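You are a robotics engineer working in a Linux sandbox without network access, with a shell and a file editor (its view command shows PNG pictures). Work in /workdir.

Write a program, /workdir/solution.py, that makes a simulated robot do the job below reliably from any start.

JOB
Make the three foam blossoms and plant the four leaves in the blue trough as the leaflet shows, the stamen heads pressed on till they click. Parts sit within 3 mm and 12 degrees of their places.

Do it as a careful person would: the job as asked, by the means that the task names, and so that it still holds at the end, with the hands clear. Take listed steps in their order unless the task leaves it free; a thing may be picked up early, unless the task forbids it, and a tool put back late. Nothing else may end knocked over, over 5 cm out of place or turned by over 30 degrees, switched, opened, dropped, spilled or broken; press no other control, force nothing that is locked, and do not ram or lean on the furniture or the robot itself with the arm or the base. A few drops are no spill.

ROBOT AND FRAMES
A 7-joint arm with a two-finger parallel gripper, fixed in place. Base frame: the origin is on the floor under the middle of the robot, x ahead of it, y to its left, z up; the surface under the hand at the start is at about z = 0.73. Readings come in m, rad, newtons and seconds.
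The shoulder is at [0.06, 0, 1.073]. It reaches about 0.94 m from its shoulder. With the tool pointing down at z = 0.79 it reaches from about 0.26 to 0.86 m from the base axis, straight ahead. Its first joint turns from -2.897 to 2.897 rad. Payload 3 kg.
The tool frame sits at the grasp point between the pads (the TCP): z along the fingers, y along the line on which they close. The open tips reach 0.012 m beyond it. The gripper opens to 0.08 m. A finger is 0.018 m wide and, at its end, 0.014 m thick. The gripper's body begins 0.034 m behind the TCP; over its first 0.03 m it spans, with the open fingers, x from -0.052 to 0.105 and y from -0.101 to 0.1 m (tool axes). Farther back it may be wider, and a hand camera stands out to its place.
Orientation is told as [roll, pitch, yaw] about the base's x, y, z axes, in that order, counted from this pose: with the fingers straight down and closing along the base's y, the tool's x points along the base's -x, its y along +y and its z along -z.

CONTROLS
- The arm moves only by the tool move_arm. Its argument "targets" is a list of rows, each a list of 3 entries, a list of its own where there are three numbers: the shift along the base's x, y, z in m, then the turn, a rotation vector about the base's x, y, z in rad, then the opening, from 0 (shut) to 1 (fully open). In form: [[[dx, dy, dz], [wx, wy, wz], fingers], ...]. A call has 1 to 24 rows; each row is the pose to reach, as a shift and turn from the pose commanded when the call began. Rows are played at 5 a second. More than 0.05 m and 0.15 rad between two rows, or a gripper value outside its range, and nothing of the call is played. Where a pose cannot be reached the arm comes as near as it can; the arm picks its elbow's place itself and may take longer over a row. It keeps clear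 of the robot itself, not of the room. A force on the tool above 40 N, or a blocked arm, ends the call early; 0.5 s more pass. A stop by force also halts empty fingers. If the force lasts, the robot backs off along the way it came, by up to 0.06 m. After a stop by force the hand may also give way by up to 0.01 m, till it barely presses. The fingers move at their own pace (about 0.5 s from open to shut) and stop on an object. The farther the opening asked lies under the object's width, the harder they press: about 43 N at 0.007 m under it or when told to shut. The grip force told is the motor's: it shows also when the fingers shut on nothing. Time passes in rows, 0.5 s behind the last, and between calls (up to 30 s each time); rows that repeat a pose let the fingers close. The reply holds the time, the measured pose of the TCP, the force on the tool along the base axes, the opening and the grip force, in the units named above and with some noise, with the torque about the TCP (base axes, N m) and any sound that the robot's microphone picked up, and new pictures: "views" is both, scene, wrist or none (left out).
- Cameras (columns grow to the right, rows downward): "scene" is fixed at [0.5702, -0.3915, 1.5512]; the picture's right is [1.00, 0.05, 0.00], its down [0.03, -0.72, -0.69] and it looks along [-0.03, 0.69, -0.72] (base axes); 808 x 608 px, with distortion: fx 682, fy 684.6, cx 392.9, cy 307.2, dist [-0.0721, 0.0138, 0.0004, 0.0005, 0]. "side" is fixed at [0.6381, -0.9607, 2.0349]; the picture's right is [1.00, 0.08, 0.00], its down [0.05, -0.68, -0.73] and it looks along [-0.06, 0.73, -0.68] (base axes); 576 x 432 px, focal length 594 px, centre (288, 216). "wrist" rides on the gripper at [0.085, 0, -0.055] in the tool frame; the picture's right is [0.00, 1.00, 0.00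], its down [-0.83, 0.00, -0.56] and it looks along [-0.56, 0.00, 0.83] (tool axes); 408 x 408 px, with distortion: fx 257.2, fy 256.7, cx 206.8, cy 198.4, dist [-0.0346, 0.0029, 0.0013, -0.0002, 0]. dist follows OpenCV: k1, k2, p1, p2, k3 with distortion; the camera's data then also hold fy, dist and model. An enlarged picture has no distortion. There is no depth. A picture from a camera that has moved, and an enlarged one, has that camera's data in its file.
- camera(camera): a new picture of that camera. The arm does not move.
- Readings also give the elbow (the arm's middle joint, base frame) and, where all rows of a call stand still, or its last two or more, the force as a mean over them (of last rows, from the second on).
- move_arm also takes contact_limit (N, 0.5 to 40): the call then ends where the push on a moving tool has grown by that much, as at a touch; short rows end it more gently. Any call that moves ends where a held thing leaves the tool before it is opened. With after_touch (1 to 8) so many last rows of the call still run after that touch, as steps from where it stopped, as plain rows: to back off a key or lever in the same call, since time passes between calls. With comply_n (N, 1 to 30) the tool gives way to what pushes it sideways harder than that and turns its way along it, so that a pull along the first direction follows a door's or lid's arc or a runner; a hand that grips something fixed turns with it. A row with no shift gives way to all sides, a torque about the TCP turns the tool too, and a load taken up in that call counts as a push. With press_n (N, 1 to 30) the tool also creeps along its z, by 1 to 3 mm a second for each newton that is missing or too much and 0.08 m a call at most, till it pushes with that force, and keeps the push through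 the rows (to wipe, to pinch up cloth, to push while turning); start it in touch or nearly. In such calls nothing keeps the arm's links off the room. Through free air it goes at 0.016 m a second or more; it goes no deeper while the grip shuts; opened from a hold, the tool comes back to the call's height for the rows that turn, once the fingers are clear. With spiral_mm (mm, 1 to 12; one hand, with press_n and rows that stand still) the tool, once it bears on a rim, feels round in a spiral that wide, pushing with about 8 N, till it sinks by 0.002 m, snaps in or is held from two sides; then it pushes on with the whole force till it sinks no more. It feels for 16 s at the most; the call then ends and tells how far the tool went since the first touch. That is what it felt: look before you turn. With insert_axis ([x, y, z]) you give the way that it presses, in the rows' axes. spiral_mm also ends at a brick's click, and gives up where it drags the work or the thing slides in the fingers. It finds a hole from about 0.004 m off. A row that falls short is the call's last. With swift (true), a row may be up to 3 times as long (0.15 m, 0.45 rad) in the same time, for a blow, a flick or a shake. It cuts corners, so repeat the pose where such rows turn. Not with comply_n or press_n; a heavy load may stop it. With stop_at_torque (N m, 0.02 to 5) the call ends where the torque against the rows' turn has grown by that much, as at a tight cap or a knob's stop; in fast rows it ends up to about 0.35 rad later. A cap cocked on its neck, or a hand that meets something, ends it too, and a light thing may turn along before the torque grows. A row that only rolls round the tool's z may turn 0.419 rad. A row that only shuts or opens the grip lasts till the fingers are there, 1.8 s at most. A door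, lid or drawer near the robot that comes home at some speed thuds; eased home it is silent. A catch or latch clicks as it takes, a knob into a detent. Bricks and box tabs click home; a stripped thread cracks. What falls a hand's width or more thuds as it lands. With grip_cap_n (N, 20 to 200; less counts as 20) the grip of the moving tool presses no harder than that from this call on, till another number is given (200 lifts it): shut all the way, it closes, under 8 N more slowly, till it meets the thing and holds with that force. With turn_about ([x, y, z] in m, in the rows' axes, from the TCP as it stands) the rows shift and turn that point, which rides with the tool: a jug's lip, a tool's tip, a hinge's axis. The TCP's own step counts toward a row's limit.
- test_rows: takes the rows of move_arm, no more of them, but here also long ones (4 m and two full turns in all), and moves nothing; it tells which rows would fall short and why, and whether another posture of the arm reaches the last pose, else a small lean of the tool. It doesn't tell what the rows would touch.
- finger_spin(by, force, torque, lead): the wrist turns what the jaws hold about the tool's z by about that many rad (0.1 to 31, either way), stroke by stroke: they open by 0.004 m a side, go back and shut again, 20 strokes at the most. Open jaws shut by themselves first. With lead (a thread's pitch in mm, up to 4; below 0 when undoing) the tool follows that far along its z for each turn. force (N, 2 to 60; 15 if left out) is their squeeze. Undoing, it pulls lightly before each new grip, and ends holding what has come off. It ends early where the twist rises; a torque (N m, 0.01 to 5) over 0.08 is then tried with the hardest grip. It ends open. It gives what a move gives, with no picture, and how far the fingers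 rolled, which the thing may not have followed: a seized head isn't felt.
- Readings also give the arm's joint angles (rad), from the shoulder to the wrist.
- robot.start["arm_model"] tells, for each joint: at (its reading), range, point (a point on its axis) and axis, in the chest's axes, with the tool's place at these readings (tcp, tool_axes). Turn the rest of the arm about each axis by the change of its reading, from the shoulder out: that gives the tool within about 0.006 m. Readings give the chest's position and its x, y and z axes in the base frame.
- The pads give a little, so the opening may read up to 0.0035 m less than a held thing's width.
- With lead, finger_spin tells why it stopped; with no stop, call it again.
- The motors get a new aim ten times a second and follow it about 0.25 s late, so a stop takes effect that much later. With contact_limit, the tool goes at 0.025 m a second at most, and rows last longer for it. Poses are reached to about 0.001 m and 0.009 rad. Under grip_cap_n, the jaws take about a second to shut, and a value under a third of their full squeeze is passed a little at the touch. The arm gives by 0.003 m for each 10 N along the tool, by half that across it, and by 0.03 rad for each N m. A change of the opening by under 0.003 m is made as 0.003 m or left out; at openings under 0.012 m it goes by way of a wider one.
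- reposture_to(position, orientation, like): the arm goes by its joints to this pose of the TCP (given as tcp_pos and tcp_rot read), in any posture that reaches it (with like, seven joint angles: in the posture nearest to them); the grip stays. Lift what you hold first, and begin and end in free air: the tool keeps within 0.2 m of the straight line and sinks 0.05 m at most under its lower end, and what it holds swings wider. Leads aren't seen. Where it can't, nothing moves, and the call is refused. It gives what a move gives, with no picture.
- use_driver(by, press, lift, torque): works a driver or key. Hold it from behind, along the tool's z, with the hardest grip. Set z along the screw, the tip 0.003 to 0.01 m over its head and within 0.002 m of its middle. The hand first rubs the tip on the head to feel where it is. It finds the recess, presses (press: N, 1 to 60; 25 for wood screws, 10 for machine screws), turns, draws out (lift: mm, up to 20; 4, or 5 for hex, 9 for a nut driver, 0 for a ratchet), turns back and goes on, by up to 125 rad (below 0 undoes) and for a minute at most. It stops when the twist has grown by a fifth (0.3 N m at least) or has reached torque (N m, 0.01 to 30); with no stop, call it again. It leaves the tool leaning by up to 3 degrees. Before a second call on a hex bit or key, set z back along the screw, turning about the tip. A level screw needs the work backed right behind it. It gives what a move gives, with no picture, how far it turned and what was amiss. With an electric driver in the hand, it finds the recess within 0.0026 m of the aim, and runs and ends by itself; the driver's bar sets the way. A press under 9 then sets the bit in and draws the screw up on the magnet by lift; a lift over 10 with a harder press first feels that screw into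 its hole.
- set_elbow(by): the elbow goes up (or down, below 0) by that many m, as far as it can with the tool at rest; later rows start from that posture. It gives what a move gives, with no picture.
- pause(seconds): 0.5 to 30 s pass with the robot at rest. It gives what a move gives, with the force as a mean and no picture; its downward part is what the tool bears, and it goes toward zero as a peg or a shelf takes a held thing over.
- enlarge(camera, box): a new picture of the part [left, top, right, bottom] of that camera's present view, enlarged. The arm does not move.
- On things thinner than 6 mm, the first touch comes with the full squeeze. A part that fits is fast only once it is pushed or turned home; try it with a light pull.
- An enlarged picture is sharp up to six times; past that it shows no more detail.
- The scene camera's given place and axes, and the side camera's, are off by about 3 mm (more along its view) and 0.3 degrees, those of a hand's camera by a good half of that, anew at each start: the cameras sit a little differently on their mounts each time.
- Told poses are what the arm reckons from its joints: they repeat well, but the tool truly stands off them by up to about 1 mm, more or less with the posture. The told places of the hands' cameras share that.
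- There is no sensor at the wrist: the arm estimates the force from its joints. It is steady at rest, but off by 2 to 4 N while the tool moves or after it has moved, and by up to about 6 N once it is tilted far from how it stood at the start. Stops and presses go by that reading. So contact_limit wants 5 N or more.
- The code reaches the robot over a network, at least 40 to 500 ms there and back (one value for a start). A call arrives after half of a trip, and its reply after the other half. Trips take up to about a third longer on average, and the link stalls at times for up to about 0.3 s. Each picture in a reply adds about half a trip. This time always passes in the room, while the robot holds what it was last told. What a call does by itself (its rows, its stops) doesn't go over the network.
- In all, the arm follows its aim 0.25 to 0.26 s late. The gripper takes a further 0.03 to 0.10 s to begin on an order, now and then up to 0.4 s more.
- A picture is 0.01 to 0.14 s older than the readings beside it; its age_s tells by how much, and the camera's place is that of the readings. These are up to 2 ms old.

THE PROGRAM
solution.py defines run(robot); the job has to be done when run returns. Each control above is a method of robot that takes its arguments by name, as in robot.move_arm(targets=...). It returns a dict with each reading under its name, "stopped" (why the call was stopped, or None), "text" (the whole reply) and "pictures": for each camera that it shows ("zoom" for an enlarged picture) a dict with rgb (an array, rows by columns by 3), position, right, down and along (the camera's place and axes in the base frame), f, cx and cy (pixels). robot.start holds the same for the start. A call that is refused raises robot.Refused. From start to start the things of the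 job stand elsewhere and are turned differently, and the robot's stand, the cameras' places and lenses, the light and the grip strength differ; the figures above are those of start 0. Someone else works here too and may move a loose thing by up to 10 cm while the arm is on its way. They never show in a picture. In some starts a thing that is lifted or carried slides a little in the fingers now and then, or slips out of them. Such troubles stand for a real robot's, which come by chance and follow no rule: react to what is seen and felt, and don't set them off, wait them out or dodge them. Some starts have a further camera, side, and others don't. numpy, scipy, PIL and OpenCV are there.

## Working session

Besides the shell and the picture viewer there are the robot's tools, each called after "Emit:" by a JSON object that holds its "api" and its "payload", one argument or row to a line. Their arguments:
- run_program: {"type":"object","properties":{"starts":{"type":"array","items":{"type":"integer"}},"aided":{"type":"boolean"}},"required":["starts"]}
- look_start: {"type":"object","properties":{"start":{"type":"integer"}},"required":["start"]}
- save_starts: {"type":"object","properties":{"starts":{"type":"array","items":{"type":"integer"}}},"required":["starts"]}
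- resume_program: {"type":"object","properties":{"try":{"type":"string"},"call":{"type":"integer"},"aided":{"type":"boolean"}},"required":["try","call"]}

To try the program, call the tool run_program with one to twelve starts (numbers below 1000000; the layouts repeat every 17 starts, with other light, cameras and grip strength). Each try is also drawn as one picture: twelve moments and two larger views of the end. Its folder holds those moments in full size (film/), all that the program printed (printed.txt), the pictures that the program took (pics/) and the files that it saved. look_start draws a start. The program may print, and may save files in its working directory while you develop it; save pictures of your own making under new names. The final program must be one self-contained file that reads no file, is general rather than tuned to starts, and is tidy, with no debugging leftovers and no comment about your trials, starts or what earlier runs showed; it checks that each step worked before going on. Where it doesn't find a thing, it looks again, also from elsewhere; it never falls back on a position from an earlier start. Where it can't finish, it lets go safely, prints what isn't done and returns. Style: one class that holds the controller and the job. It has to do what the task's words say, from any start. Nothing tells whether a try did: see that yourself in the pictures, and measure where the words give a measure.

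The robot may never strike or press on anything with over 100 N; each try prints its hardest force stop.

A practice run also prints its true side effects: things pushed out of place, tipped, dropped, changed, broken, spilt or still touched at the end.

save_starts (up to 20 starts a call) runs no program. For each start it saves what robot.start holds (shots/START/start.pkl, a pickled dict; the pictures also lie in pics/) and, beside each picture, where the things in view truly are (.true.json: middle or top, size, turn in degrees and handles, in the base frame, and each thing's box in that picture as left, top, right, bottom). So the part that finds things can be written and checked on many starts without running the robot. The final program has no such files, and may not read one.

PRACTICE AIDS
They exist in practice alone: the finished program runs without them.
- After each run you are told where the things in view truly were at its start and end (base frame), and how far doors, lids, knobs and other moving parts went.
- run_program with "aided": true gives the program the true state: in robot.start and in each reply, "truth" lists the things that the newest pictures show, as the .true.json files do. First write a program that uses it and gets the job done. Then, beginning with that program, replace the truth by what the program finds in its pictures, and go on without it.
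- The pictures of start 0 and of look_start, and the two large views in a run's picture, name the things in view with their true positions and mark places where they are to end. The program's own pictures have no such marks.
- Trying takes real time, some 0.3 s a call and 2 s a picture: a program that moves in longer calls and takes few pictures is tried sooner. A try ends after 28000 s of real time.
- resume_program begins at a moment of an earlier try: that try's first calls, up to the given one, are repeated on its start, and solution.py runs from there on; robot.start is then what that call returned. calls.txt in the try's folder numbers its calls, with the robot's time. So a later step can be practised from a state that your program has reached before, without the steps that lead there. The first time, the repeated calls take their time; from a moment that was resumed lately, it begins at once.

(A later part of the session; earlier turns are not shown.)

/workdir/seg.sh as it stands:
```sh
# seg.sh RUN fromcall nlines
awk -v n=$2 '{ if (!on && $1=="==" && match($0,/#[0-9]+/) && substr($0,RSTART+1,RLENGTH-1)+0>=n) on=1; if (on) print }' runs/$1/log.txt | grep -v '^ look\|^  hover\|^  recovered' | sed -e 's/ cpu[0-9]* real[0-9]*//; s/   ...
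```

```bash
cd /workdir && cat src/r_hand.py
```

```text
    # ------------------------------------------------------------ handling

    def go(self, goal, posture):
        """Goes through free air to the pose, in a posture like the given one."""
        self.travel(solve(self.arm, goal, posture[None], 12)[0][0])
        if not self.move(goal, rest=1):
            raise Trouble("the hand met something")

    def come_over(self, point):
        """Brings the tool to the point, pointing down."""
        tools = np.array([pose(point) @ spin(yaw) @ POINTING_DOWN for yaw in range(0, 360, 30)])
        postures, cost = self.best_postures(tools, self.things())
        cost += 9 * (hand_gap(tools, self.opening, self.things()) < 0)
        self.go(tools[cost.argmin()], postures[cost.argmin()])

    def take(self, part, placing):
        """Has a last look at the part from just over it, grips it and lifts it."""
        grasp, name = placing.grasp, NAMES[part.kind]
        self.set_fingers(grasp.spread)
        self.go(part.pose @ grasp.tools @ pose(UP * -APPROACH), placing.first)
        view, flat = behind(self.snap(middle_of(part), 0.045), self.others(part)), lies_flat(part)
        fit = refine(MODELS[part.kind], part.pose, [view], (2.5, 1.5, 1, 0.7, 0.5), shift=(0.6, 0.6, 0.15),
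                     tilt=0.4, twist=1, axes=np.eye(3) if flat else None)
        if fit.fit < 0.55:
            if fit.fit < 0.15:
                self.scan(middle_of(part))
            raise Trouble(f"the {name} is not where it was")
        part.pose, goal = fit.pose, fit.pose @ grasp.tools
        lowest = room_gap(apply(goal, np.concatenate([box_corners(box) for box in finger_boxes(self.opening)]))).min()
        goal = shifted(goal, UP * np.clip(0.5 * MM - lowest, 0, 2 * MM))
        self.align(goal @ pose(UP * -0.02))
        if not self.move(goal, 0.005, 1, contact_limit=10) and distance(self.tool, goal) > 3 * MM:
            self.move(goal @ pose(UP * -APPROACH), 0.008)
            raise Trouble(f"the fingers met something beside the {name}")
        self.grip(part, grasp)
        self.loose = [other for other in self.loose if other is not part]
        self.held, part.grasp = part, grasp
        part.in_hand = part.seat = grasp.askew @ inverse(self.tool) @ part.pose
        self.lift()
        self.study_held(measured=False)

    def grip(self, part, grasp):
        """Closes the fingers; anew if they went too deep into a calyx, whose pointed sepals would lodge in the pads."""
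        self.set_fingers(grasp.grip)
        for _ in range(3):
            if part.kind == "calyx" and self.reply["grip_width"] < grasp.grip - 0.8 * MM:
                self.set_fingers(grasp.spread)
                self.set_fingers(grasp.grip)

    def lift(self):
        """Lifts the held part, and draws it aside on the way where a planted leaf hangs over it or over the hand."""
        start, things, load, ways = self.tool, self.things(), part_points(self.held, self.held.in_hand), []
        sizes, nearest = (12, 24, 36) if self.held.pose[2, 3] < -0.012 else (), cKDTree(things)
        for aside in [0 * UP] + [size * bearing(degrees) for size in sizes for degrees in range(0, 360, 45)]:
            corners = np.outer((12, 22, 45), UP) + np.outer((0, 1, 1), aside)
            tools = np.array([shifted(start, shift) for shift in chain_points(corners, 5)])
            gap = np.minimum(hand_gap(tools, self.opening, things), nearest.query(carried(tools, load))[0].min(1))
            if not aside.any() or solve(self.arm, tools[-1], self.posture[None], 10)[1][0]:
                ways.append((np.sum(np.maximum(0, 7 - gap / MM) ** 2) + np.linalg.norm(aside) / 4, corners))
        for shift in min(ways, key=lambda way: way[0])[1]:
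            self.move(shifted(start, shift * MM), 0.006, 1)

    def gripping(self):
        return self.reply["finger_force"] > 0.45 and self.reply["grip_width"] > 0.4 * MM

    def check_hold(self):
        self.held.pose = self.tool @ self.held.in_hand
        if not self.gripping():
            raise Trouble(f"the {NAMES[self.held.kind]} is not in the fingers")

    def study_held(self, measured=True):
        """Measures how the part sits in the fingers; gives how far it has shifted there."""
        self.check_hold()
        part, before, width = self.held, self.held.in_hand, self.reply["grip_width"]
        view = behind(self.snap(middle_of(part), 0.022 if part.kind == "head" else 0.04), self.others())
        by_shank = part.kind == "leaf" and 4 * MM < width < SHANK
        squash = 0.93 - width / (SHANK if by_shank else part.grasp.width) if by_shank or part.kind in LAYERS else 0
        fit = held_fit(part.kind, part.seat, without_holes(view, self.trough), max(0, squash), measured)
        if fit.fit < 0.5:
            raise Trouble(f"the {NAMES[part.kind]} can't be made out in the fingers")
        part.in_hand, part.seat = inverse(view.tool) @ fit.pose, fit.seat
        if by_shank and abs(part.in_hand[1, 2]) < 0.12:
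            part.in_hand = pose(part.in_hand[:3, 3] * [1, 0, 1],
                                frame(part.in_hand[:3, 2] * [1, 0, 1], part.in_hand[:3, 0]))
        part.pose = view.tool @ part.in_hand
        return distance(before, part.in_hand) + 0.012 * np.linalg.norm(rotation_between(before, part.in_hand))

    def hover(self, slot, aside):
        """Brings the held part over the best target that its seat in the fingers allows."""
        part, measured = self.held, False
        for tries_left in range(5, -1, -1):
            grasp = Record(tools=inverse(part.in_hand)[None], cost=np.zeros(1), spread=part.grasp.spread[None])
            placing = self.best_placing(part, grasp, self.targets(slot, part))
            if not placing:
                raise Trouble(f"no way to set the {NAMES[part.kind]} down")
            target = placing.target
            self.go(shifted(target.pose, target.way * (target.rise + HOVER)) @ inverse(part.in_hand), placing.last)
            if self.study_held() > 2 * MM and tries_left:
                continue
            slack = np.zeros(3) if target.role == "rest" else self.slack(target.pose[:3, 3])
            if slack is not None or measured or not tries_left:
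                break
            self.follow_trough()
            measured = True
        aside = frame(target.way, (self.tool @ self.camera)[:3, 2])[:, :2] @ aside
        target.pose = shifted(target.pose, (0 if slack is None else slack) - aside)
        self.align(shifted(target.pose, target.way * (target.rise + HOVER)) @ inverse(part.in_hand))
        return target

    def lower(self, target):
        """Lowers the held part to the target. False, and back up, if it missed the pin or the hole:
        foam then gives way in the fingers, while a head stops the hand."""
        part, start, width = self.held, self.tool, self.reply["grip_width"]
        goal = target.pose @ inverse(part.in_hand)
        if target.rise > 0:
            entered = shifted(goal, target.way * max(0.0, target.rise - 4.5 * MM))
            self.move(entered, 0.004, 1, contact_limit=7)
            wedged = part.kind in LAYERS and self.reply["grip_width"] > width + 0.9 * MM
            if distance(self.tool, entered) > 2.5 * MM or wedged or part.kind != "head" and self.study_held() > 3 * MM:
                self.move(start, 0.005, 1)
                self.study_held()
                return False
        self.move(goal, 0.005, 1, contact_limit=7)
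        return True

    def press(self, slot):
        """Presses on the stamen head with the tips of the shut fingers, step by step, till it clicks."""
        self.set_fingers(0)
        top = (self.trough @ slot.pose)[:3, 3] + UP * (HEAD_HEIGHT + PAD_TIP)
        self.come_over(top + UP * 0.015)
        self.move(shifted(self.tool, top + UP * 0.005 - self.tool[:3, 3]), 0.005, 2)
        clicks, idle, steps = self.clicks, self.reply["wrist_force"][2], 0
        while (self.clicks == clicks and steps < 13 and self.reply["wrist_force"][2] - idle < 30
               and self.tool[2, 3] > top[2] - 0.006 and not self.reply["stopped"]):
            self.step(-2 * MM)
            steps += 1
        self.step(steps * 2 * MM + 0.015)

    def tamp(self, slot):
        """Pushes down a layer that has stuck on its pin, with a finger on either side of the pin."""
        self.set_fingers(0.007)
        hub = (self.trough @ slot.pose)[:3, 3] + UP * (HUBS[slot.kind][1] * MM + PAD_TIP)
        self.come_over(np.r_[hub[:2], slot.mouth + PAD_TIP + 0.015])
        start = self.tool
        self.move(pose(hub + UP * 0.3 * MM, start[:3, :3]), 0.005, 1, contact_limit=9)
        self.move(start, 0.008)

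    def turn_leaf(self, part, degrees):
        """Swings a leaf round in its hole, with its blade between the open fingers. False if there is no room."""
        hole, play = part.pose[:3, 3], np.sign(degrees) * FORK_PLAY
        fixed, loose = self.fixed_points(), self.loose_points(part)
        sweep = [swung(part.pose @ FORKS.tools, hole, share * (degrees + play)) for share in np.linspace(0, 1, 5)]
        postures, cost = self.reach_costs(sweep[0])
        for tools in sweep:
            cost += (lean_cost(self.arm, tools) + crowding_cost(tools, FORKS.spread, fixed, loose)) / 2
            cost[~solve(self.arm, tools, postures, 10)[1]] = np.inf
        if np.isinf(cost.min()):
            return False
        sweep = [tools[cost.argmin()] for tools in sweep]
        self.set_fingers(FORKS.spread[0])
        self.go(backed_off(sweep[0]), postures[cost.argmin()])
        for tool in sweep + [swung(sweep[-1], hole, -play)]:
            if not self.move(tool, 0.005, 1, contact_limit=8):
                break
        part.pose = swung(part.pose, hole, degrees)
        self.move(backed_off(self.tool), 0.008, 1)
        return True

    def let_go(self):
        part = self.held
        self.set_fingers(part.grasp.spread)
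        self.held, part.pose = None, self.tool @ part.in_hand
        self.loose.append(part)
        if part.kind == "calyx" and part.pose[2, 3] > 0.02:
            self.wipe_off(part)
        self.move(backed_off(self.tool), 0.008, 1)
        if part.kind == "calyx" and self.clinging() and self.shed():
            part.sure = False
            raise Trouble("the calyx stuck to a finger")

    def strip(self, depth, aside):
        """Pushes a finger down past the calyx that hangs on it and rests on something, and draws it away sideways."""
        start = self.tool
        for _ in range(16):
            if start[2, 3] - self.tool[2, 3] < depth and np.linalg.norm(self.reply["wrist_force"]) < 33:
                self.step(-2 * MM)
        self.move(shifted(self.tool, aside), 0.002, 1, contact_limit=12)
        self.move(shifted(start, aside), 0.002, 1, leeway=0.03)
        self.align(shifted(start, aside))

    def wipe_off(self, part):
        """A calyx that follows a finger on its stem has a sepal lodged in the pad: strips it off there."""
        for _ in range(4):
            part.pose, across = self.tool @ part.in_hand, self.tool[:3, 1]
            view = self.snap(middle_of(part), 0.04)
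            fit = max((refine(MODELS["calyx"], shifted(part.pose, across * y * MM), [view], shift=1.5, tilt=4, twist=8)
                       for y in (0, -5.5, 5.5)), key=lambda fit: fit.fit)
            aside = (fit.pose[:3, 3] - part.pose[:3, 3]) @ across
            if fit.fit < 0.7 or abs(aside) < 3.5 * MM:
                return
            self.strip(0.009, across * aside)

    def clinging(self):
        """The side, 1 or -1 along the tool's y, on whose pad something green hangs; 0 if both pads are bare."""
        view, shares = self.snap(apply(self.tool, UP * 0.008), 0.04), {0: 0.6}
        green = colour_patches(view, True, grain_at(view, self.tool[:3, 3]))["green"].astype(np.float32)
        for side in (1, -1):
            spots = [(x * MM, side * (self.opening / 2 - y * MM), 0.008) for x in range(-5, 6) for y in range(8, 20)]
            shares[side] = sample(green, pixels(view, apply(self.tool, spots))).mean()
        return max(shares, key=shares.get)

    def shed(self):
        """Strips off a calyx that hangs on a pad, with that finger beside the rack; whether there was one."""
        self.come_over(RACK.mean(1) + [0, -0.05, 0.1])
        self.set_fingers(0.054)
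        for count in range(5):
            side = self.clinging()
            if not side:
                return count > 0
            beside = pose([0, side * (np.ptp(RACK[0]) / 2 + 2 * MM - self.opening / 2), -PAD_TIP - 2 * MM])
            tools = np.array([pose([RACK[0].mean(), y, MAT[2, 1]]) @ spin(yaw) @ POINTING_DOWN @ beside
                              for y in np.arange(*RACK[1] + [0.04, -0.02], 0.01) for yaw in (-90, 90)])
            postures, cost = self.reach_costs(tools)
            cost += crowding_cost(tools, np.full(len(tools), self.opening), self.fixed_points(), self.loose_points())
            if np.isinf(cost.min()):
                break
            lowest = tools[cost.argmin()]
            self.go(backed_off(lowest), postures[cost.argmin()])
            self.align(shifted(lowest, UP * 0.022))
            self.strip(0.019, lowest[:3, 1] * side * 0.008)
            self.move(backed_off(self.tool), 0.008, 1)
            self.scan(lowest[:3, 3])
        raise Trouble("a calyx does not come off its finger")

    def put(self, slot):
        """Sets the held part down in the slot or on its way there, and gives the target."""
        for aside in TRIES:
            target = self.hover(slot, aside * (1.7 if slot.kind == "leaf" else 1))
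            if self.lower(target):
                self.let_go()
                return target
        raise Trouble(f"the {NAMES[self.held.kind]} keeps missing its place")

    def recover(self):
        """Gets the hand free and empty after a step that failed, and finds out where the part is."""
        part = self.held
        self.step(0.03, 4)
        if part and self.gripping():
            spot = self.free_spots(self.tool[:3, 3])[0]
            self.come_over(spot + UP * 0.075)
            lowest = min(part_points(part, self.tool @ part.in_hand)[:, 2].min(), self.tool[2, 3] - PAD_TIP)
            self.move(shifted(self.tool, UP * (spot[2] + 0.004 - lowest)), 0.005, 1, contact_limit=6)
            self.let_go()
            self.scan(spot)
        elif part:
            self.held = None
            self.set_fingers(part.grasp.spread + 0.01)
            known = sum(other.kind == part.kind and other.sure for other in self.loose)
            if part.kind == "calyx" and self.clinging():
                self.shed()
            self.scan(middle_of(part) * [1, 1, 0] + UP * MAT[2, 1])
            if sum(other.kind == part.kind and other.sure for other in self.loose) <= known:
                self.survey()

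    # ------------------------------------------------------------ the job

    def pick_out(self, slot):
        """A loose part for the slot, whose pose is known well enough to take it; first those in the way."""
        def effort(part):
            middle = middle_of(part)
            in_the_way = 20 * over_trough(part) + 2 * (box_gap(middle, LANE) < 0)
            return (0.5 * self.setbacks(part) + 0.2 * np.linalg.norm(middle - slot.pose[:3, 3])
                    + 3 * (not part.sure) - in_the_way)

        searches = 0
        for _ in range(12):
            choice = [part for part in self.loose if COLOURS[part.kind] == COLOURS[slot.kind]
                      and (part.kind == slot.kind if part.sure else self.setbacks(part) < 3 + searches)]
            if not choice:
                if searches == 2:
                    break
                searches += 1
                self.search()
                continue
            part = min(choice, key=effort)
            point = middle_of(part)
            if lies_flat(part) and not self.setbacks(part):
                part.pose = levelled(part.pose, support_height(point))
                return part
            self.inspect(point)
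            near = [part for part in self.loose if np.linalg.norm((middle_of(part) - point)[:2]) < 0.042]
            found = [part for part in near if part.kind == slot.kind and part.sure]
            if found:
                return min(found, key=effort)
            self.awkward.append(point)
            if part.sure:
                self.scan(point)
        raise Impasse(f"no {NAMES[slot.kind]} was found")

    def sits_well(self, part, slot, from_here=True):
        """Measures a part that was let go, if need be from two sides; whether it is in its place."""
        views, head = [], part.kind == "head"
        slopes, reaches = ((35, 50), FINE_REACHES) if head else ((60, 90), REACHES)
        for here in (from_here and not head, False):
            middle = apply(self.trough @ slot.pose, MODELS[part.kind].middle)
            views.append(self.snap(middle, 0.04) if here else self.look(middle, 0.04, 0.14, views, slopes))
            slack = self.slack(middle)
            if slack is None and not here:
                self.follow_trough()
            place = shifted(self.trough @ slot.pose, np.zeros(3) if slack is None else slack)
            guesses = [place, part.pose] + [place @ spin(yaw) for yaw in (-14, 14, -28, 28) if not head]
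            view = behind(views[-1], self.others(part))
            fit = max((refine(MODELS[part.kind], T, [view], reaches, shift=(1, 1, 0.3), tilt=3, twist=8)
                       for T in guesses), key=lambda fit: fit.fit)
            part.sure = fit.fit > 0.5 or part.sure and len(views) > 1
            if fit.fit > 0.5:
                part.pose = fit.pose
                if is_at(part.kind, fit.pose, place, AT_FIRST if from_here or self.only_leaves() else AT_LAST):
                    return True
        return False

    def threaded(self, part, slot):
        """Whether the part is in the slot's hole or on its pin."""
        place = self.trough @ slot.pose
        off = np.abs(part.pose[:3, 3] - place[:3, 3]) / MM
        return (part.sure and np.hypot(*off[:2]) < 2.5 and off[2] < (2.5 if part.kind == "leaf" else 30)
                and angle(part.pose[:3, 2], UP) < 12)

    def ease(self, part, slot):
        """Turns a leaf that points amiss, or tamps a layer that sits too high; whether there was need to."""
        place = self.trough @ slot.pose
        twist = wrapped(heading(place[:3, 0]) - heading(part.pose[:3, 0]), SYMMETRY[part.kind])
        if part.kind == "leaf":
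            return 4 < abs(twist) < 70 and self.turn_leaf(part, twist)
        if part.kind in LAYERS and part.pose[2, 3] > place[2, 3] + 3 * AT_FIRST * MM and abs(twist) < 12 * AT_FIRST:
            self.tamp(slot)
            return True
        return False

    def secure(self, part, slot, from_here=False):
        """Plants a part that is in its place, or can be eased into it; whether it did."""
        for tries_left in (2, 1, 0):
            well = self.sits_well(part, slot, from_here and tries_left == 2)
            if not (tries_left and self.threaded(part, slot) and self.ease(part, slot)):
                break
        if well:
            self.plant(part, slot)
        return well

    def only_leaves(self):
        return all(part.kind == "leaf" for part in self.planted.values())

    def plant(self, part, slot):
        self.loose = [other for other in self.loose if other is not part]
        self.planted[slot.name], self.awkward, part.sure = part, [], True

    def carry(self, slot):
        """Takes a part as far towards the slot as one grasp allows. One that lies amiss on the slot's blossom is only
        laid aside, so that the layer under it can be looked at."""
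        part, clicks = self.pick_out(slot), self.clicks
        if slot.name and self.threaded(part, slot) and self.secure(part, slot):
            return
        on_blossom = slot.below and distance(part.pose, self.trough @ slot.pose) < 0.045 and part.pose[2, 3] > 0.025
        goal = anywhere(part) if on_blossom else slot
        try:
            placing = self.plan(part, goal)
        finally:
            self.awkward.append(middle_of(part))
        self.take(part, placing)
        if self.put(goal).role != "home":
            return self.review(slot.below) if on_blossom else None
        if part.kind == "head" and self.clicks > clicks:
            self.plant(part, slot)
        else:
            self.secure(part, slot, True)

    def review(self, slot):
        """Looks whether a part is still in its place; if it isn't, it counts as loose again."""
        self.loose.append(self.planted.pop(slot.name))
        self.secure(self.loose[-1], slot)

    def attempt(self, step, slot):
        """Tries a step. Where it fails, the hand is got free for the next."""
        for action in (lambda: step(slot), self.recover, self.recover):
            with suppress(Trouble, self.robot.Refused):
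                return action()
        return self.recover()

    def fill(self, slot):
        """Brings a part to the slot, by way of other places where that takes a new grasp, and presses a head on."""
        clicks, presses = self.clicks, 0
        for tries in range(1, 28):
            if slot.below and slot.below.name not in self.planted:
                self.fill(slot.below)
            elif slot.name not in self.planted:
                self.attempt(self.carry if tries % 5 else self.clear_trough, slot)
            elif slot.kind != "head" or self.clicks > clicks:
                return
            elif presses == 5:
                return print(f"No click was heard from the {slot.name}.")
            else:
                presses += 1
                self.attempt(self.press, slot)
                if self.clicks == clicks:
                    self.attempt(self.review, slot)
        raise Trouble(f"the {slot.name} could not be put in place")

    def set_aside(self, part):
        self.attempt(self.carry, anywhere(part))

    def clear_trough(self, slot):
        """Looks for parts that have fallen into the trough, and takes out those that the slot has no use for."""
        for x in (-0.08, 0.08):
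            self.scan(apply(self.trough, (x, 0, 0)), 0.09)
        for part in [part for part in self.loose if part.sure and part.kind != slot.kind and over_trough(part)]:
            self.set_aside(part)

    def clear_lane(self):
        """Fetches the parts from behind the trough while the stems are bare, as the blossoms would bar the way."""
        for _ in range(8):
            barred = [part for part in self.loose
                      if part.sure and part.kind != "calyx" and box_gap(middle_of(part), LANE) < 0]
            if barred:
                self.set_aside(barred[0])

    def complete(self, kind):
        """Does one step of the leaflet, and makes good what has come out of place by its end."""
        slots = [slot for slot in make_slots() if slot.kind == kind]
        for _ in range(4):
            for slot in slots:
                if slot.name not in self.planted:
                    self.fill(slot)
            for slot in slots if kind != "head" else []:
                self.attempt(self.review, slot)
            if all(slot.name in self.planted for slot in slots):
                return
        raise Trouble(f"a {NAMES[kind]} does not stay in place")

    def withdraw(self):
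        """Sets down what may still be in the fingers, and takes the hand well away from the work."""
        if self.held:
            with suppress(Trouble):
                self.move(shifted(self.tool, UP * (BENCH[2, 1] - self.tool[2, 3])), 0.005, contact_limit=6)
            self.set_fingers(self.held.grasp.spread)
            self.held = None
        self.step(0.04)
        if self.planted:
            with suppress(Trouble, Impasse, self.robot.Refused):
                self.come_over(PARKING)

    def build(self):
        try:
            self.unhook()
            self.find_trough()
            self.survey()
            self.complete("leaf")
            self.clear_lane()
            for kind in (*LAYERS, "head", "leaf"):
                self.complete(kind)
        except (Trouble, Impasse, self.robot.Refused) as trouble:
            print(f"Stopped: {trouble}.")
        self.withdraw()
        undone = [slot.name for slot in make_slots() if slot.name not in self.planted]
        print("Not done: " + ", ".join(undone) if undone else "All parts are in place.")
```

```bash
cd /workdir && cat src/q_job.py; cat src/f_arm.py
```

```text
    # ------------------------------------------------------------ planning

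    def free_spots(self, near):
        """A few clear places on the mat, away from all that is tall, and in easy reach."""
        spots = np.array([(x, y, MAT[2, 1])
                          for x in np.arange(-0.37, 0.34, 0.02) for y in np.arange(-0.14, 0.09, 0.02)])
        spots, points = spots[support_height(spots) == MAT[2, 1]], np.concatenate([EDGES, self.things()])
        low, tall = [cKDTree(some[:, :2]).query(spots[:, :2])[0] for some in (points, points[points[:, 2] > -0.01])]
        reach = np.linalg.norm((spots - self.arm.points[0])[:, :2], axis=1)
        cost = (np.maximum(0, 0.05 - low) * 100 + np.maximum(0, 0.11 - tall) * 40
                + np.maximum(0.08, np.abs(reach - 0.58)) * 12 + np.linalg.norm(spots - near, axis=1))
        best = []
        for _ in range(3):
            best.append(spots[cost.argmin()])
            cost += np.linalg.norm(spots - best[-1], axis=1) < 0.07
        return best

    def targets(self, slot, part):
        """The poses in which the part might be let go: in its place, or where it can be taken better."""
        others = cKDTree(np.concatenate([self.fixed_points(), self.loose_points(part)]))
        aside = part.rests + (stand_targets(self.trough) if part.kind == "leaf" else [])
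        aside = [target for target in aside if others.query(part_points(part, target.pose))[0].min() > 0.008]
        end_on = part is self.held and part.kind == "head" and sight_angle(inverse(part.in_hand)) < SIDE_ON - 10
        return aside + (home_targets(slot, self.trough) if slot.name and not end_on else [])

    def reach_costs(self, tools):
        """Postures for the poses, and their costs; the hand must also get away from there, upwards and backwards."""
        postures, cost = self.best_postures(tools, self.things())
        for away in (shifted(tools, UP * 0.045), backed_off(tools)):
            after, reached = solve(self.arm, away, postures, 10)
            cost += np.where(reached & (np.abs(after - postures).max(1) < 0.6), strain(self.arm, after) / 2, np.inf)
        return postures, cost

    def best_placing(self, part, grasps, targets):
        """The cheapest pair of a grasp and a target, with the arm's postures for taking and for setting down."""
        count, best, held = len(grasps.cost), Record(cost=np.inf), part is self.held
        table = Record(poses=np.array([each.pose for each in targets]),
                       stands=np.array([each.role == "stand" for each in targets]))
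        cost = np.add.outer([target.cost for target in targets], grasps.cost).ravel()
        for first in range(0, len(cost), 20000):
            pairs = np.arange(first, min(first + 20000, len(cost)))
            tools, lifts = pairings(table, grasps, pairs)
            shallow = np.where(lifts < (12 if held else 10.5) * MM, 0.04 * (lifts / MM) ** 2, np.inf)
            cost[pairs] += lean_cost(self.arm, tools) + shallow
        order, fixed, loose = np.flatnonzero(np.isfinite(cost)), self.fixed_points(), self.loose_points(part)
        first, taking = np.tile(self.posture, (count, 1)), np.full(count, 0 if held else np.nan)
        for batch in np.array_split(order[np.argsort(cost[order])], len(order) // 150 + 1):
            if not len(batch) or cost[batch[0]] > best.cost - 0.8:
                break
            batch = batch[~np.isinf(taking[batch % count])]
            cost[batch] += crowding_cost(pairings(table, grasps, batch)[0], grasps.spread[batch % count], fixed, loose)
            batch = batch[np.argsort(cost[batch])[:min(50, np.sum(cost[batch] < best.cost))]]
            if not len(batch):
                continue
            new = np.unique(batch[np.isnan(taking[batch % count])] % count)
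            if len(new):
                first[new], taking[new] = self.reach_costs(part.pose @ grasps.tools[new])
            tools, lifts = pairings(table, grasps, batch)
            last, setting = self.reach_costs(tools)
            total = cost[batch] + taking[batch % count] + setting
            if total.min() < best.cost:
                k = total.argmin()
                target, grasp = Record(**vars(targets[batch[k] // count])), batch[k] % count
                target.pose, target.rise = shifted(target.pose, target.way * lifts[k]), target.rise - lifts[k]
                best = Record(cost=total[k], grasp=chosen(grasps, grasp), target=target,
                              first=first[grasp], last=last[k])
        return best if best.cost < np.inf else None

    def possible(self, part, grasps):
        """Those of the grasps for which there is room; one that would catch another part too is a last resort."""
        place = shifted(part.pose, UP * np.clip(-room_gap(apply(part.pose, MODELS[part.kind].vertices)).min(), -MM, MM))
        grasps, loose = rated(grasps, lean_cost(self.arm, place @ grasps.tools)), self.loose_points(part)
        grasps = rated(grasps, crowding_cost(place @ grasps.tools, grasps.spread, self.fixed_points(), loose))
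        near = loose[np.linalg.norm(loose - middle_of(part), axis=1) < 0.045]
        penalty = 8 if self.setbacks(part) > 2 else np.inf
        return rated(grasps, np.where(between_pads(place @ grasps.tools, grasps.spread, near), penalty, 0))

    def plan(self, part, slot):
        """The grasp that takes the part farthest towards its place. After setbacks, chance has a say."""
        part.rests = rest_targets(part, self.free_spots(middle_of(part)))
        targets, whim = self.targets(slot, part), self.random.normal(size=(3, 3)) * min(1.2, 0.4 * self.setbacks(part))
        grasps = self.possible(part, GRASPS[part.kind])
        placing = self.best_placing(part, rated(grasps, np.sum(grasps.tools[:, :3, :3] * whim, (1, 2))), targets)
        for grasps in makeshift_grasps(part) if not placing else []:
            grasps = self.possible(part, grasps)
            grasps = rated(grasps, np.sum(grasps.tools[:, :3, :3] * whim, (1, 2)))
            if part.kind == "leaf":
                grasps = clear_of("leaf", grasps)
            placing = self.best_placing(part, chosen(grasps, np.argsort(grasps.cost)[:600]),
                                        [target for target in targets if target.role == "rest"])
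            if placing:
                break
        if not placing:
            raise Trouble(f"no way to take the {NAMES[part.kind]}")
        return placing

    def setbacks(self, part):
        return sum(np.linalg.norm(point - middle_of(part)) < 0.03 for point in self.awkward)


# ---------------------------------------------------------------- the arm's joints

def make_arm(start, world):
    """The arm in the given frame, and the mast on its stand. The limits leave out an elbow that is straight or at
    the mast, a straight wrist and a hand folded back."""
    model = start["arm_model"]
    chest = inverse(world) @ pose(start["chest position"], np.transpose(start["chest axes"]))
    limits = np.transpose(model["range"]) + [[0.06], [-0.06]]
    limits[1, 0], limits[0, 1], limits[0, 3], limits[:, 5] = 1.98, -0.9, 0.66, (0.1, 2.5)
    return Record(at=np.array(model["at"]), limits=limits, points=apply(chest, model["point"]),
                  axes=unit(model["axis"] @ chest[:3, :3].T), ahead=heading(chest[:3, 0]),
                  mast=apply(chest, (-0.165, 0.17, 0)),
                  tool=chest @ pose(model["tcp"], np.transpose(model["tool_axes"])))


def forward(arm, postures):
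    """For each posture: the tool's pose, and a point and the axis of each joint."""
    chain = np.tile(np.eye(4), (len(postures), 1, 1))
    points, axes = np.zeros((2, len(postures), 7, 3))
    for k, angles in enumerate((postures - arm.at).T[:, :, None, None]):
        points[:, k] = chain[:, :3, :3] @ arm.points[k] + chain[:, :3, 3]
        axes[:, k] = chain[:, :3, :3] @ arm.axes[k]
        generator = np.zeros((4, 4))
        generator[:3] = np.column_stack([np.cross(np.eye(3), arm.axes[k]), np.cross(arm.points[k], arm.axes[k])])
        chain = chain @ (np.eye(4) + np.sin(angles) * generator + (1 - np.cos(angles)) * (generator @ generator))
    return chain @ arm.tool, points, axes


def solve(arm, goals, postures, rounds=30, ease=0.15):
    """Postures near the given ones that reach the goals, eased off the joints' ends, and whether they do."""
    low, high = arm.limits
    for k in range(rounds + 1):
        tools, points, axes = forward(arm, postures)
        turns = Rotation.from_matrix(goals[..., :3, :3] @ tools[:, :3, :3].transpose(0, 2, 1)).as_rotvec()
        miss = np.hstack([goals[..., :3, 3] - tools[:, :3, 3], 0.3 * turns])
        if k == rounds:
            return postures, np.linalg.norm(miss, axis=1) < 1.5 * MM
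        jacobian = np.concatenate([np.cross(axes, tools[:, None, :3, 3] - points), 0.3 * axes], 2).transpose(0, 2, 1)
        free = np.where((postures <= low) | (postures >= high), 0.1, 1.0)[:, None]
        weighted = (jacobian * free).transpose(0, 2, 1)
        pseudo = weighted @ np.linalg.inv(jacobian @ weighted + 1e-4 * np.eye(6))
        drift = ease * (k < rounds - 4) * (np.clip(postures, low + 0.6, high - 0.6) - postures)
        step = drift + (pseudo @ (miss - (jacobian @ drift[..., None])[..., 0])[..., None])[..., 0]
        postures = np.clip(postures + step / np.maximum(1, np.abs(step).max(1, keepdims=True) / 0.35), low, high)


def within_reach(arm, tools):
    """A quick test that sorts out poses for which the wrist would be too far from the shoulder."""
    span = tools[:, :3, 3] - 0.207 * tools[:, :3, 2] - arm.points[1]
    along = np.sum(span * tools[:, :3, 2], 1)
    return np.hypot(along, np.linalg.norm(np.cross(span, tools[:, :3, 2]), axis=1) - 0.088) < 0.714


def postures_for(arm, tools, present):
    """For each pose several postures, found from the present one and from some usual ones, and which reach it."""
    usual = np.array([[0, 0.5, 0, 1.7, wrist, 1.0, roll] for wrist in (-1.8, 0, 1.8) for roll in (-2.3, 0.7)])
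    seeds = np.tile(np.vstack([present, usual]), (len(tools), 1, 1))
    away = tools[:, :3, 3] - arm.points[0]
    seeds[:, 1:, 0] = np.radians(wrapped(np.degrees(np.arctan2(away[:, 1], away[:, 0])) - arm.ahead))[:, None]
    postures, reached = solve(arm, np.repeat(tools, seeds.shape[1], 0), seeds.reshape(-1, 7))
    return postures.reshape(seeds.shape), reached.reshape(seeds.shape[:2])


def strain(arm, postures):
    """Nil in an easy posture, and up to about one with a joint at its end or the elbow swung far out."""
    slack = np.minimum(postures - arm.limits[0], arm.limits[1] - postures)
    slack[..., 3] += 0.15
    return (np.sum(np.maximum(0, 1 - slack / 0.35) ** 2, -1)
            + 4 * np.clip(np.abs(postures[..., 2] * postures[..., 1]) - 1, 0, 0.5) ** 2)
```

```bash
cd /workdir && sh seg.sh 055_start102 940 120 | cut -c1-220
```

```text
== large petal layer of blossom 2 #947 ln18 w69.4 g0.1 F[-0.4 -2.2 0.9]
 plan 0.4s xyz[-403. -45.8 -40.7] yaw-1.3 tilt0.0 -> home xyz[0. 22. 62.9] yaw-72.0 tilt0.0 c0.2 G [0. 0. 16.] th0 ln0 w56
 stop 966  5: the held thing left the tool
 grip #967 ln0 w47.6 g2.8 F[-0.3 -1.3 2.3]
 held moved2.5 [-1.9 -1. 16.8] xyz[-401.4 -45.1 3.1] yaw-2.1 tilt1.1 fit0.80 n1 sq0.11 d133 #971 ln0 w47.6 g2.0 F[-0.6 -0.2 -0.2]
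 held moved0.1 [-1.9 -1. 16.8] xyz[-0.5 21.5 96.8] yaw-71.8 tilt0.2 fit0.79 n1 sq0.11 d134 #976 ln1 w47.6 g2.8 F[0.5 -1.8 -0.9]
 slack [-0.1 0.2 0. ] fit0.95
 held moved3.9 [-3.6 -0.7 16.8] xyz[0.8 21.9 84.2] yaw-72.4 tilt10.2 fit0.80 n1 sq0.12 d135 #982 ln1 w47.6 g2.1 F[0.2 -2.1 0.7]
 held moved0.1 [-3.6 -0.8 16.7] xyz[2.1 22. 97.4] yaw-72.2 tilt9.8 fit0.78 n35 sq0.11 d136 #984 ln1 w47.6 g2.7 F[-1.4 -1.6 -0.5]
 lower False #984 ln1 w47.6 g2.7 F[-1.4 -1.6 -0.5]
 held moved0.2 [-3.5 -0.8 16.7] xyz[-0.1 22.1 96.5] yaw-72.5 tilt0.4 fit0.80 n1 sq0.11 d137 #989 ln11 w47.6 g2.4 F[-1.6 0.1 2.1]
 slack [-0.1 0.4 0.1] fit0.95
 held moved2.9 [-4.7 -0.5 15.5] xyz[0.4 22.6 84.9] yaw-70.3 tilt5.9 fit0.83 n1 sq0.11 d138 #996 ln11 w47.6 g2.4 F[-1.1 -1.3 2.8]
 stop 997  3: the held thing left the tool
 lower True #998 ln11 w47.2 g1.3 F[-1.8 -1.3 4.7]
 slack [-0.1 0.3 -0.1] fit0.92
 slack [-0.3 0.4 -0.1] fit0.95
 !! sits badly d6.9 a5.9/1.3 xyz[-0.1 22.7 66.8] yaw-70.6 tilt5.9 fit0.23 n6 d139
== large petal layer of blossom 2 #1008 ln41 w69.0 g0.1 F[-1. -1. -0.6]
 plan 0.5s xyz[0.4 23. 85.3] yaw-8.5 tilt47.2 -> rest xyz[269.5 -140.6 -38.8] yaw-120.0 tilt0.0 c16.8 G [0.6 0.8 16.5] th9 ln39 w56
 stop 1027  5: the held thing left the tool
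 grip #1028 ln39 w55.8 g17.2 F[-3.3 1.2 0.3]
 held moved3.5 [-1.3 -1.3 17.5] xyz[0.4 22. 130.3] yaw0.8 tilt37.5 fit0.85 n3 d142 #1032 ln39 w55.8 g17.5 F[0.2 0.8 2.2]
 held moved0.6 [-1.7 -1.3 17.7] xyz[270.5 -139.7 -30. ] yaw0.2 tilt0.5 fit0.84 n1 d143 #1037 ln5 w55.8 g17.5 F[-0.6 -1.3 -0.6]
 lower True #1042 ln5 w55.8 g17.4 F[0.6 -2. -1.1]
 review calyx of blossom 2 #1044
 slack [0.4 0. 0.3] fit0.96
 SITS d0.6 a0.5/0.1 xyz[0.2 22.4 48.4] yaw-0.1 tilt0.5 fit0.90 n6 d144
== large petal layer of blossom 2 #1050 ln28 w69.8 g0.0 F[-1.1 -0.1 -0.4]
 plan 0.4s xyz[271.7 -139.7 -40. ] yaw-0.2 tilt0.0 -> home xyz[0. 22. 62.9] yaw0.0 tilt0.0 c0.1 G [0. 0. 16.] th0 ln0 w56
 stop 1062  5: the held thing left the tool
 grip #1063 ln0 w46.8 g2.6 F[-1.2 -1.6 0.7]
 held moved2.9 [-1.1 1.3 18.1] xyz[271.7 -137.5 3.3] yaw-0.5 tilt1.2 fit0.80 n1 sq0.13 d145 #1067 ln0 w46.8 g3.0 F[0.3 -2.1 -1. ]
 held moved0.0 [-1.1 1.3 18.1] xyz[0.3 21.7 97.7] yaw-0.2 tilt0.4 fit0.80 n1 sq0.13 d146 #1072 ln1 w46.8 g3.0 F[0.1 -1.5 -0.9]
 slack [0.2 0.1 0.2] fit0.97
 held moved1.2 [-1.2 1.2 17.9] xyz[0.8 22. 85. ] yaw-2.0 tilt4.4 fit0.80 n1 sq0.13 d147 #1079 ln1 w46.8 g2.8 F[1.6 0.1 2.7]
 lower True #1080 ln1 w46.4 g2.5 F[-0.6 -0. -0.1]
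 slack [0.2 0.4 0.3] fit0.96
 SITS d0.4 a0.5/1.3 xyz[-0. 22.4 60. ] yaw1.3 tilt0.5 fit0.80 n6 d148
== large petal layer of blossom 3 #1084 ln2 w69.4 g0.1 F[-0.4 -1. 1.3]
 plan 0.7s xyz[-454.2 61.9 -46. ] yaw53.4 tilt0.0 -> rest xyz[-350.3 -99.3 -38.8] yaw120.0 tilt0.0 c17.3 G [2.6 -8.5 15.3] th34 ln34 w59
 !! take the large petal layer is not where it was | #1093 ln34 w64.7 g0.1 F[1. 0.1 1.3] fit0.89 n8 d150
== large petal layer of blossom 3 #1094 ln34 w64.7 g0.0 F[0.7 -0.1 0.4]
 !! plan no way to take the large petal layer | #1094 ln34 w64.7 g0.0 F[0.7 -0.1 0.4] xyz[-491.2 115.9 -46. ] yaw54.7 tilt0.0
== large petal layer of blossom 3 #1095 ln34 w64.7 g0.1 F[0.4 -0.1 -0.4]
 !! plan no way to take the large petal layer | #1101 ln51 w64.7 g0.1 F[0.8 -1. -1.1] xyz[-491.6 116.1 -46.6] yaw-16.8 tilt0.2
== large petal layer of blossom 3 #1102 ln51 w64.7 g0.1 F[0.5 -0.9 -1.5]
 !! plan no way to take the large petal layer | #1114 ln40 w64.7 g0.1 F[-1.1 -1.6 0.2] xyz[-491.4 115.9 -47. ] yaw55.1 tilt0.1
== large petal layer of blossom 3 #1122 ln34 w64.7 g0.1 F[-1.1 -1.5 0.6]
 !! plan no way to take the large petal layer | #1132 ln55 w64.7 g0.1 F[0. 0.1 0.9] xyz[-491.5 116. -46.7] yaw55.1 tilt0.2
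== large petal layer of blossom 3 #1133 ln55 w64.7 g0.0 F[-0.6 -1.1 1.6]
 !! plan no way to take the large petal layer | #1141 ln40 w64.7 g0.0 F[0.6 -0.3 0.5] xyz[-491.6 115.8 -46.3] yaw-16.8 tilt0.1
== large petal layer of blossom 3 #1142 ln40 w64.7 g0.0 F[1.3 -1.1 0.4]
 !! plan no way to take the large petal layer | #1149 ln55 w64.7 g0.2 F[0.7 -0.4 1.2] xyz[-491.6 116. -46.6] yaw-16.9 tilt0.5
== large petal layer of blossom 3 #1150 ln55 w64.7 g0.1 F[-0.6 -1.1 0.2]
 !! plan no way to take the large petal layer | #1171 ln52 w64.7 g0.0 F[-0.4 1.1 -0.2] xyz[-491.7 116.1 -47. ] yaw55.1 tilt0.5
== large petal layer of blossom 3 #1178 ln34 w64.7 g0.2 F[-1.6 -0.4 1.5]
 !! plan no way to take the large petal layer | #1186 ln51 w64.7 g0.1 F[0.6 -0.2 1.1] xyz[-491.6 115.9 -46.1] yaw55.1 tilt0.2
== large petal layer of blossom 3 #1187 ln52 w64.7 g0.2 F[0.6 0.1 -0.9]
 !! plan no way to take the large petal layer | #1198 ln55 w64.7 g0.0 F[0.5 0.4 2.1] xyz[-491.5 116.1 -46.6] yaw55.2 tilt0.1
== large petal layer of blossom 3 #1199 ln55 w64.7 g0.0 F[-1. -1. 2.3]
 !! plan no way to take the large petal layer | #1207 ln40 w64.7 g0.1 F[-0. 0.3 -0.3] xyz[-491.4 115.9 -46.6] yaw55.2 tilt0.1
== large petal layer of blossom 3 #1208 ln40 w64.7 g0.0 F[1.6 -0.1 0.4]
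 !! plan no way to take the large petal layer | #1217 ln55 w64.7 g0.0 F[0.3 -1.1 0.1] xyz[-491.5 116. -47.1] yaw55.2 tilt0.4
== large petal layer of blossom 3 #1225 ln34 w64.7 g0.0 F[-0.4 -1.8 -0.7]
 !! plan no way to take the large petal layer | #1235 ln55 w64.7 g0.1 F[-1. -1.3 0.7] xyz[-491.5 115.8 -46.6] yaw55.2 tilt0.2
== large petal layer of blossom 3 #1236 ln55 w64.7 g0.0 F[-0.8 -2.1 -0.2]
 !! plan no way to take the large petal layer | #1244 ln40 w64.7 g0.0 F[-1.3 -1.4 -0.2] xyz[-491.5 115.9 -46.6] yaw-16.8 tilt0.2
== large petal layer of blossom 3 #1245 ln40 w64.7 g0.1 F[1.3 0.8 0.8]
 !! plan no way to take the large petal layer | #1252 ln55 w64.7 g0.0 F[1.6 -0.8 0.7] xyz[-491.7 116. -46.2] yaw55.2 tilt0.5
== large petal layer of blossom 3 #1253 ln55 w64.7 g0.0 F[1.3 -0.3 -0.5]
 !! plan no way to take the large petal layer | #1261 ln40 w64.7 g0.0 F[1.5 -0.9 0.8] xyz[-491.6 116. -46.6] yaw55.2 tilt0.2
== large petal layer of blossom 3 #1269 ln34 w64.7 g0.1 F[-1. -0.3 1.7]
 !! plan no way to take the large petal layer | #1278 ln55 w64.7 g0.2 F[-0.5 -1.1 0.4] xyz[-491.3 115.9 -46.5] yaw55.2 tilt0.1
== large petal layer of blossom 3 #1279 ln55 w64.7 g0.0 F[-1.1 0.6 -0.5]
 !! plan no way to take the large petal layer | #1287 ln41 w64.7 g0.0 F[0.1 -0.1 0.7] xyz[-491.5 116.1 -47.1] yaw55.2 tilt0.3
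== large petal layer of blossom 3 #1288 ln41 w64.7 g0.1 F[-0.6 -0.7 -0.2]
 !! plan no way to take the large petal layer | #1297 ln55 w64.7 g0.1 F[-0.4 -0.9 0.9] xyz[-491.5 116. -46.8] yaw55.2 tilt0.5
== large petal layer of blossom 3 #1298 ln55 w64.7 g0.0 F[0.1 -0.1 0.4]
 !! plan no way to take the large petal layer | #1306 ln40 w64.7 g0.1 F[1.3 -2.4 1.3] xyz[-491.4 115.9 -46.6] yaw55.1 tilt0.3
== large petal layer of blossom 3 #1314 ln34 w64.7 g0.0 F[-0.4 -0.6 1. ]
 !! plan no way to take the large petal layer | #1323 ln55 w64.7 g0.0 F[-0.6 -1.6 -0.6] xyz[-491.4 116. -46.7] yaw55.2 tilt0.2
== large petal layer of blossom 3 #1324 ln55 w64.7 g0.0 F[-0.4 -1.3 1. ]
 !! plan no way to take the large petal layer | #1332 ln40 w64.7 g0.0 F[-0.9 -1.2 1.3] xyz[-491.4 115.9 -46.6] yaw55.1 tilt0.1
GAVE UP the large petal layer of blossom 3 could not be put in place
END 9 #1337 ln0 w64.7 g0.0 F[-0.9 -0.2 0.9]
```

```bash
cd /workdir && for d in runs/04[3-9]_* runs/05[0-25]_*; do [ -f $d/log.txt ] && grep -B1 -A3 "is not where it was" $d/log.txt | grep -E "plan|not where" | cut -c1-170 | sed "s|^|$(basename $d) |"; done | head -90
```

```text
043_start54  plan 0.3s xyz[-459.5   30.   -46. ] yaw-8.4 tilt0.0 -> home xyz[-95.   22.   44.9] yaw0.0 tilt0.0 c0.2 G [ 0.  0. 16.] th0 ln0 w56
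043_start54   !! take the large petal layer is not where it was | #693 t888 tcp[-459.8   30.1    4.9] ln0 w69.6 g0.1 F[ 0.4 -1.5 -1.1] fit0.00 n1 sq0.00 d090
043_start54  plan 0.4s xyz[-466.3  -89.1  -46. ] yaw24.1 tilt0.0 -> home xyz[-95.   22.   44.9] yaw0.0 tilt0.0 c0.2 G [ 0.  0. 16.] th0 ln0 w56
043_start54  plan 0.4s xyz[-459.5   30.   -46. ] yaw-8.4 tilt0.0 -> home xyz[ 0.  22.  62.9] yaw-72.0 tilt0.0 c0.2 G [ 0.  0. 16.] th0 ln0 w56
043_start54   !! take the large petal layer is not where it was | #725 t929 tcp[-458.2   30.8    5.7] ln0 w69.6 g0.2 F[-0.6 -1.2  1.3] fit0.00 n1 sq-0.00 d095
044_start84  plan 0.3s xyz[-460.4  -14.1  -46. ] yaw-3.8 tilt0.0 -> home xyz[95.  22.  44.9] yaw-72.0 tilt0.0 c0.2 G [ 0.  0. 16.] th0 ln0 w56
044_start84   !! take the large petal layer is not where it was | #812 t992 tcp[-458.9  -13.5    5.1] ln0 w69.3 g0.0 F[-0.4 -0.3 -0.2] fit0.01 n1 sq0.00 d113
052_start85  plan 0.2s xyz[-130.5   88.8  -40. ] yaw-12.7 tilt0.0 -> home xyz[-95.   22.   31.5] yaw72.0 tilt0.0 c0.6 G [ 0.3 -1.  16.7] th0 ln0 w33
052_start85   !! take the calyx is not where it was | #621 t939 tcp[-130.8   88.1   11.5] ln0 w44.8 g0.0 F[ 2.1  1.4 -0.3] fit0.03 n1 sq0.00 d081
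052_start90  plan 0.3s xyz[ -52.1 -123.7  -40. ] yaw14.2 tilt0.0 -> home xyz[-95.   22.   58.3] yaw-72.0 tilt0.0 c0.4 G [-0.6 -0.8 19.5] th9 ln9 w38
052_start90   !! take the small petal layer is not where it was | #1070 t1620 tcp[ -54.2 -129.5   14. ] ln9 w52.1 g0.1 F[-1.2 -0.9 -0.6] fit0.01 n1 sq-0.00 d134
052_start90  plan 0.3s xyz[  54.6 -125.   -40. ] yaw15.3 tilt0.0 -> home xyz[-95.   22.   58.3] yaw0.0 tilt0.0 c0.4 G [-0.6 -0.8 19.5] th9 ln9 w38
052_start90  plan 0.3s xyz[ -52.1 -123.7  -40. ] yaw14.2 tilt0.0 -> home xyz[ 0.  22.  76.3] yaw0.0 tilt0.0 c0.3 G [-0.6 -0.8 19.5] th9 ln9 w38
052_start90   !! take the small petal layer is not where it was | #1108 t1679 tcp[ -54.4 -130.2   14.6] ln9 w50.5 g0.1 F[-1.7  0.  -1. ] fit0.01 n1 sq-0.00 d139
052_start90  plan 0.5s xyz[269.8  60.5 -40. ] yaw0.1 tilt0.0 -> home xyz[ 0.  22.  76.3] yaw0.0 tilt0.0 c0.2 G [ 0.  0. 19.] th0 ln0 w38
052_start90  plan 0.3s xyz[ -52.1 -123.7  -40. ] yaw14.2 tilt0.0 -> home xyz[95.  22.  58.3] yaw0.0 tilt0.0 c0.4 G [-0.6 -0.8 19.5] th9 ln9 w38
052_start90   !! take the small petal layer is not where it was | #1153 t1750 tcp[ -53.9 -130.    14. ] ln9 w50.5 g0.1 F[-1.8  0.4  0.4] fit0.01 n1 sq-0.00 d144
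052_start93  plan 0.3s xyz[408.  -22.5 -39.6] yaw-36.8 tilt82.9 -> home xyz[95.  22.  64.1] yaw-80.0 tilt0.0 c4.3 G [ 1.9 10.7 18.3] th70 ln13 w17
052_start93   !! take the stamen head is not where it was | #1323 t1679 tcp[394.4 -43.6   8.3] ln13 w25.1 g0.0 F[ 0.1  0.6 -0.2] fit0.02 n1 sq-0.00 d172
052_start94  plan 0.3s xyz[-372.  -125.5  -40. ] yaw0.1 tilt0.0 -> home xyz[-95.   22.   44.9] yaw-72.0 tilt0.0 c0.2 G [ 0.  0. 16.] th0 ln0 w56
052_start94   !! take the large petal layer is not where it was | #805 t1051 tcp[-372.4 -126.1   10.6] ln0 w69.1 g0.1 F[ 0.6 -0.6  0.1] fit0.01 n1 sq0.00 d106
052_start94  plan 0.3s xyz[-372.  -125.5  -40. ] yaw0.1 tilt0.0 -> home xyz[ 0.  22.  62.9] yaw-72.0 tilt0.0 c0.1 G [ 0.  0. 16.] th0 ln0 w56
052_start94   !! take the large petal layer is not where it was | #856 t1112 tcp[-371.4 -125.3   10.9] ln0 w69.4 g0.1 F[-0.1 -0.3  0.4] fit0.00 n1 sq0.00 d113
052_start94  plan 0.3s xyz[-467.6 -120.8  -46. ] yaw45.3 tilt0.0 -> home xyz[ 0.  22.  62.9] yaw0.0 tilt0.0 c0.1 G [ 0.  0. 16.] th0 ln0 w56
052_start94  plan 0.3s xyz[-372.  -125.5  -40. ] yaw0.1 tilt0.0 -> home xyz[95.  22.  44.9] yaw-72.0 tilt0.0 c0.1 G [ 0.  0. 16.] th0 ln0 w56
052_start94   !! take the large petal layer is not where it was | #895 t1162 tcp[-371.6 -125.4   11. ] ln0 w69.1 g0.0 F[-1.6  0.2  2. ] fit0.00 n1 sq0.00 d118
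055_start100   !! take the large petal layer is not where it was | #873 t1092 tcp[-310.5   21.5  142.2] ln34 w69.3 g0.1 F[ 2.4 -2.9 -1. ] fit0.90 n7 sq0.00 d113
055_start100  plan 0.4s xyz[-347.    55.3  -40. ] yaw48.6 tilt0.0 -> home xyz[ 0.4 20.3 62.9] yaw-0.0 tilt0.0 c0.2 G [ 0.  0. 16.] th0 ln0 w56
055_start101   !! take the small petal layer is not where it was | #1043 t1381 tcp[-169.  -125.7  144.9] ln34 w50.1 g0.0 F[3.6 0.8 1.3] fit0.94 n3 sq-0.00 d143
055_start101  plan 0.4s xyz[  -9.1 -116.4  -40. ] yaw61.0 tilt0.0 -> home xyz[-95.   22.   58.3] yaw0.0 tilt0.0 c1.2 G [-1.8 -0.6 19.6] th18 ln18 w38
055_start102   !! take the large petal layer is not where it was | #1093 t1343 tcp[-412.5   63.6  136.9] ln34 w64.7 g0.1 F[1.  0.1 1.3] fit0.89 n8 sq0.00 d150
055_start102   !! plan no way to take the large petal layer | #1094 t1345 tcp[-412.9   63.5  167.2] ln34 w64.7 g0.0 F[ 0.7 -0.1  0.4] xyz[-491.2  115.9  -46. ] yaw54.7 tilt0.0
055_start103   !! take the small petal layer is not where it was | #1011 t1486 tcp[-131.  -169.5  143.6] ln34 w51.5 g0.1 F[-3.2 -1.8  0.1] fit0.91 n3 sq0.00 d140
055_start103  plan 0.3s xyz[-75.5 -97.7 -40. ] yaw54.8 tilt0.0 -> home xyz[-95.   22.   58.3] yaw0.0 tilt0.0 c2.6 G [-1.5 -1.3 21.1] th20 ln20 w38
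055_start98   !! take the small petal layer is not where it was | #1284 t1752 tcp[ -26.4 -148.8  144.2] ln34 w50.2 g0.0 F[ 0.8  2.3 -0.1] fit0.95 n7 sq-0.00 d173
055_start98  plan 0.4s xyz[-130.4 -125.6  -40. ] yaw47.3 tilt0.0 -> home xyz[-97.7  20.9  58.3] yaw71.7 tilt0.0 c0.4 G [ 0.  0. 19.] th0 ln0 w38
055_start99  plan 0.3s xyz[-163.3  -90.3  -40. ] yaw44.9 tilt0.0 -> home xyz[ 0.  22.  49.5] yaw144.0 tilt0.0 c1.1 G [-1.6 -1.1 15.7] th9 ln9 w33
055_start99   !! take the calyx is not where it was | #611 t867 tcp[-164.5  -98.    10.1] ln9 w44.4 g0.1 F[ 0.6 -0.3 -0.3] fit0.53 n1 sq0.00 d077
055_start99  plan 0.3s xyz[-206.8  -12.9  -40. ] yaw32.1 tilt0.0 -> home xyz[ 0.  22.  49.5] yaw72.0 tilt0.0 c0.5 G [-1.6  1.1 15.7] th9 ln9 w33
055_start99  plan 0.3s xyz[-163.3  -90.3  -40. ] yaw44.9 tilt0.0 -> home xyz[95.  22.  31.5] yaw-72.0 tilt0.0 c0.9 G [-1.6 -1.1 15.7] th9 ln9 w33
055_start99   !! take the calyx is not where it was | #654 t927 tcp[-164.8  -97.9   10. ] ln9 w44.4 g0.1 F[2.  0.6 0.8] fit0.47 n1 sq0.00 d082
055_start99  plan 0.3s xyz[-163.2  -89.8  -40.5] yaw-27.1 tilt0.4 -> home xyz[95.  22.  31.5] yaw-144.0 tilt0.0 c0.0 G [ 0.6 -1.8 15.7] th9 ln9 w33
055_start99   !! take the calyx is not where it was | #673 t954 tcp[-164.6  -97.6    9.6] ln9 w44.4 g0.0 F[ 0.2 -0.2 -0.7] fit0.53 n1 sq-0.00 d085
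```

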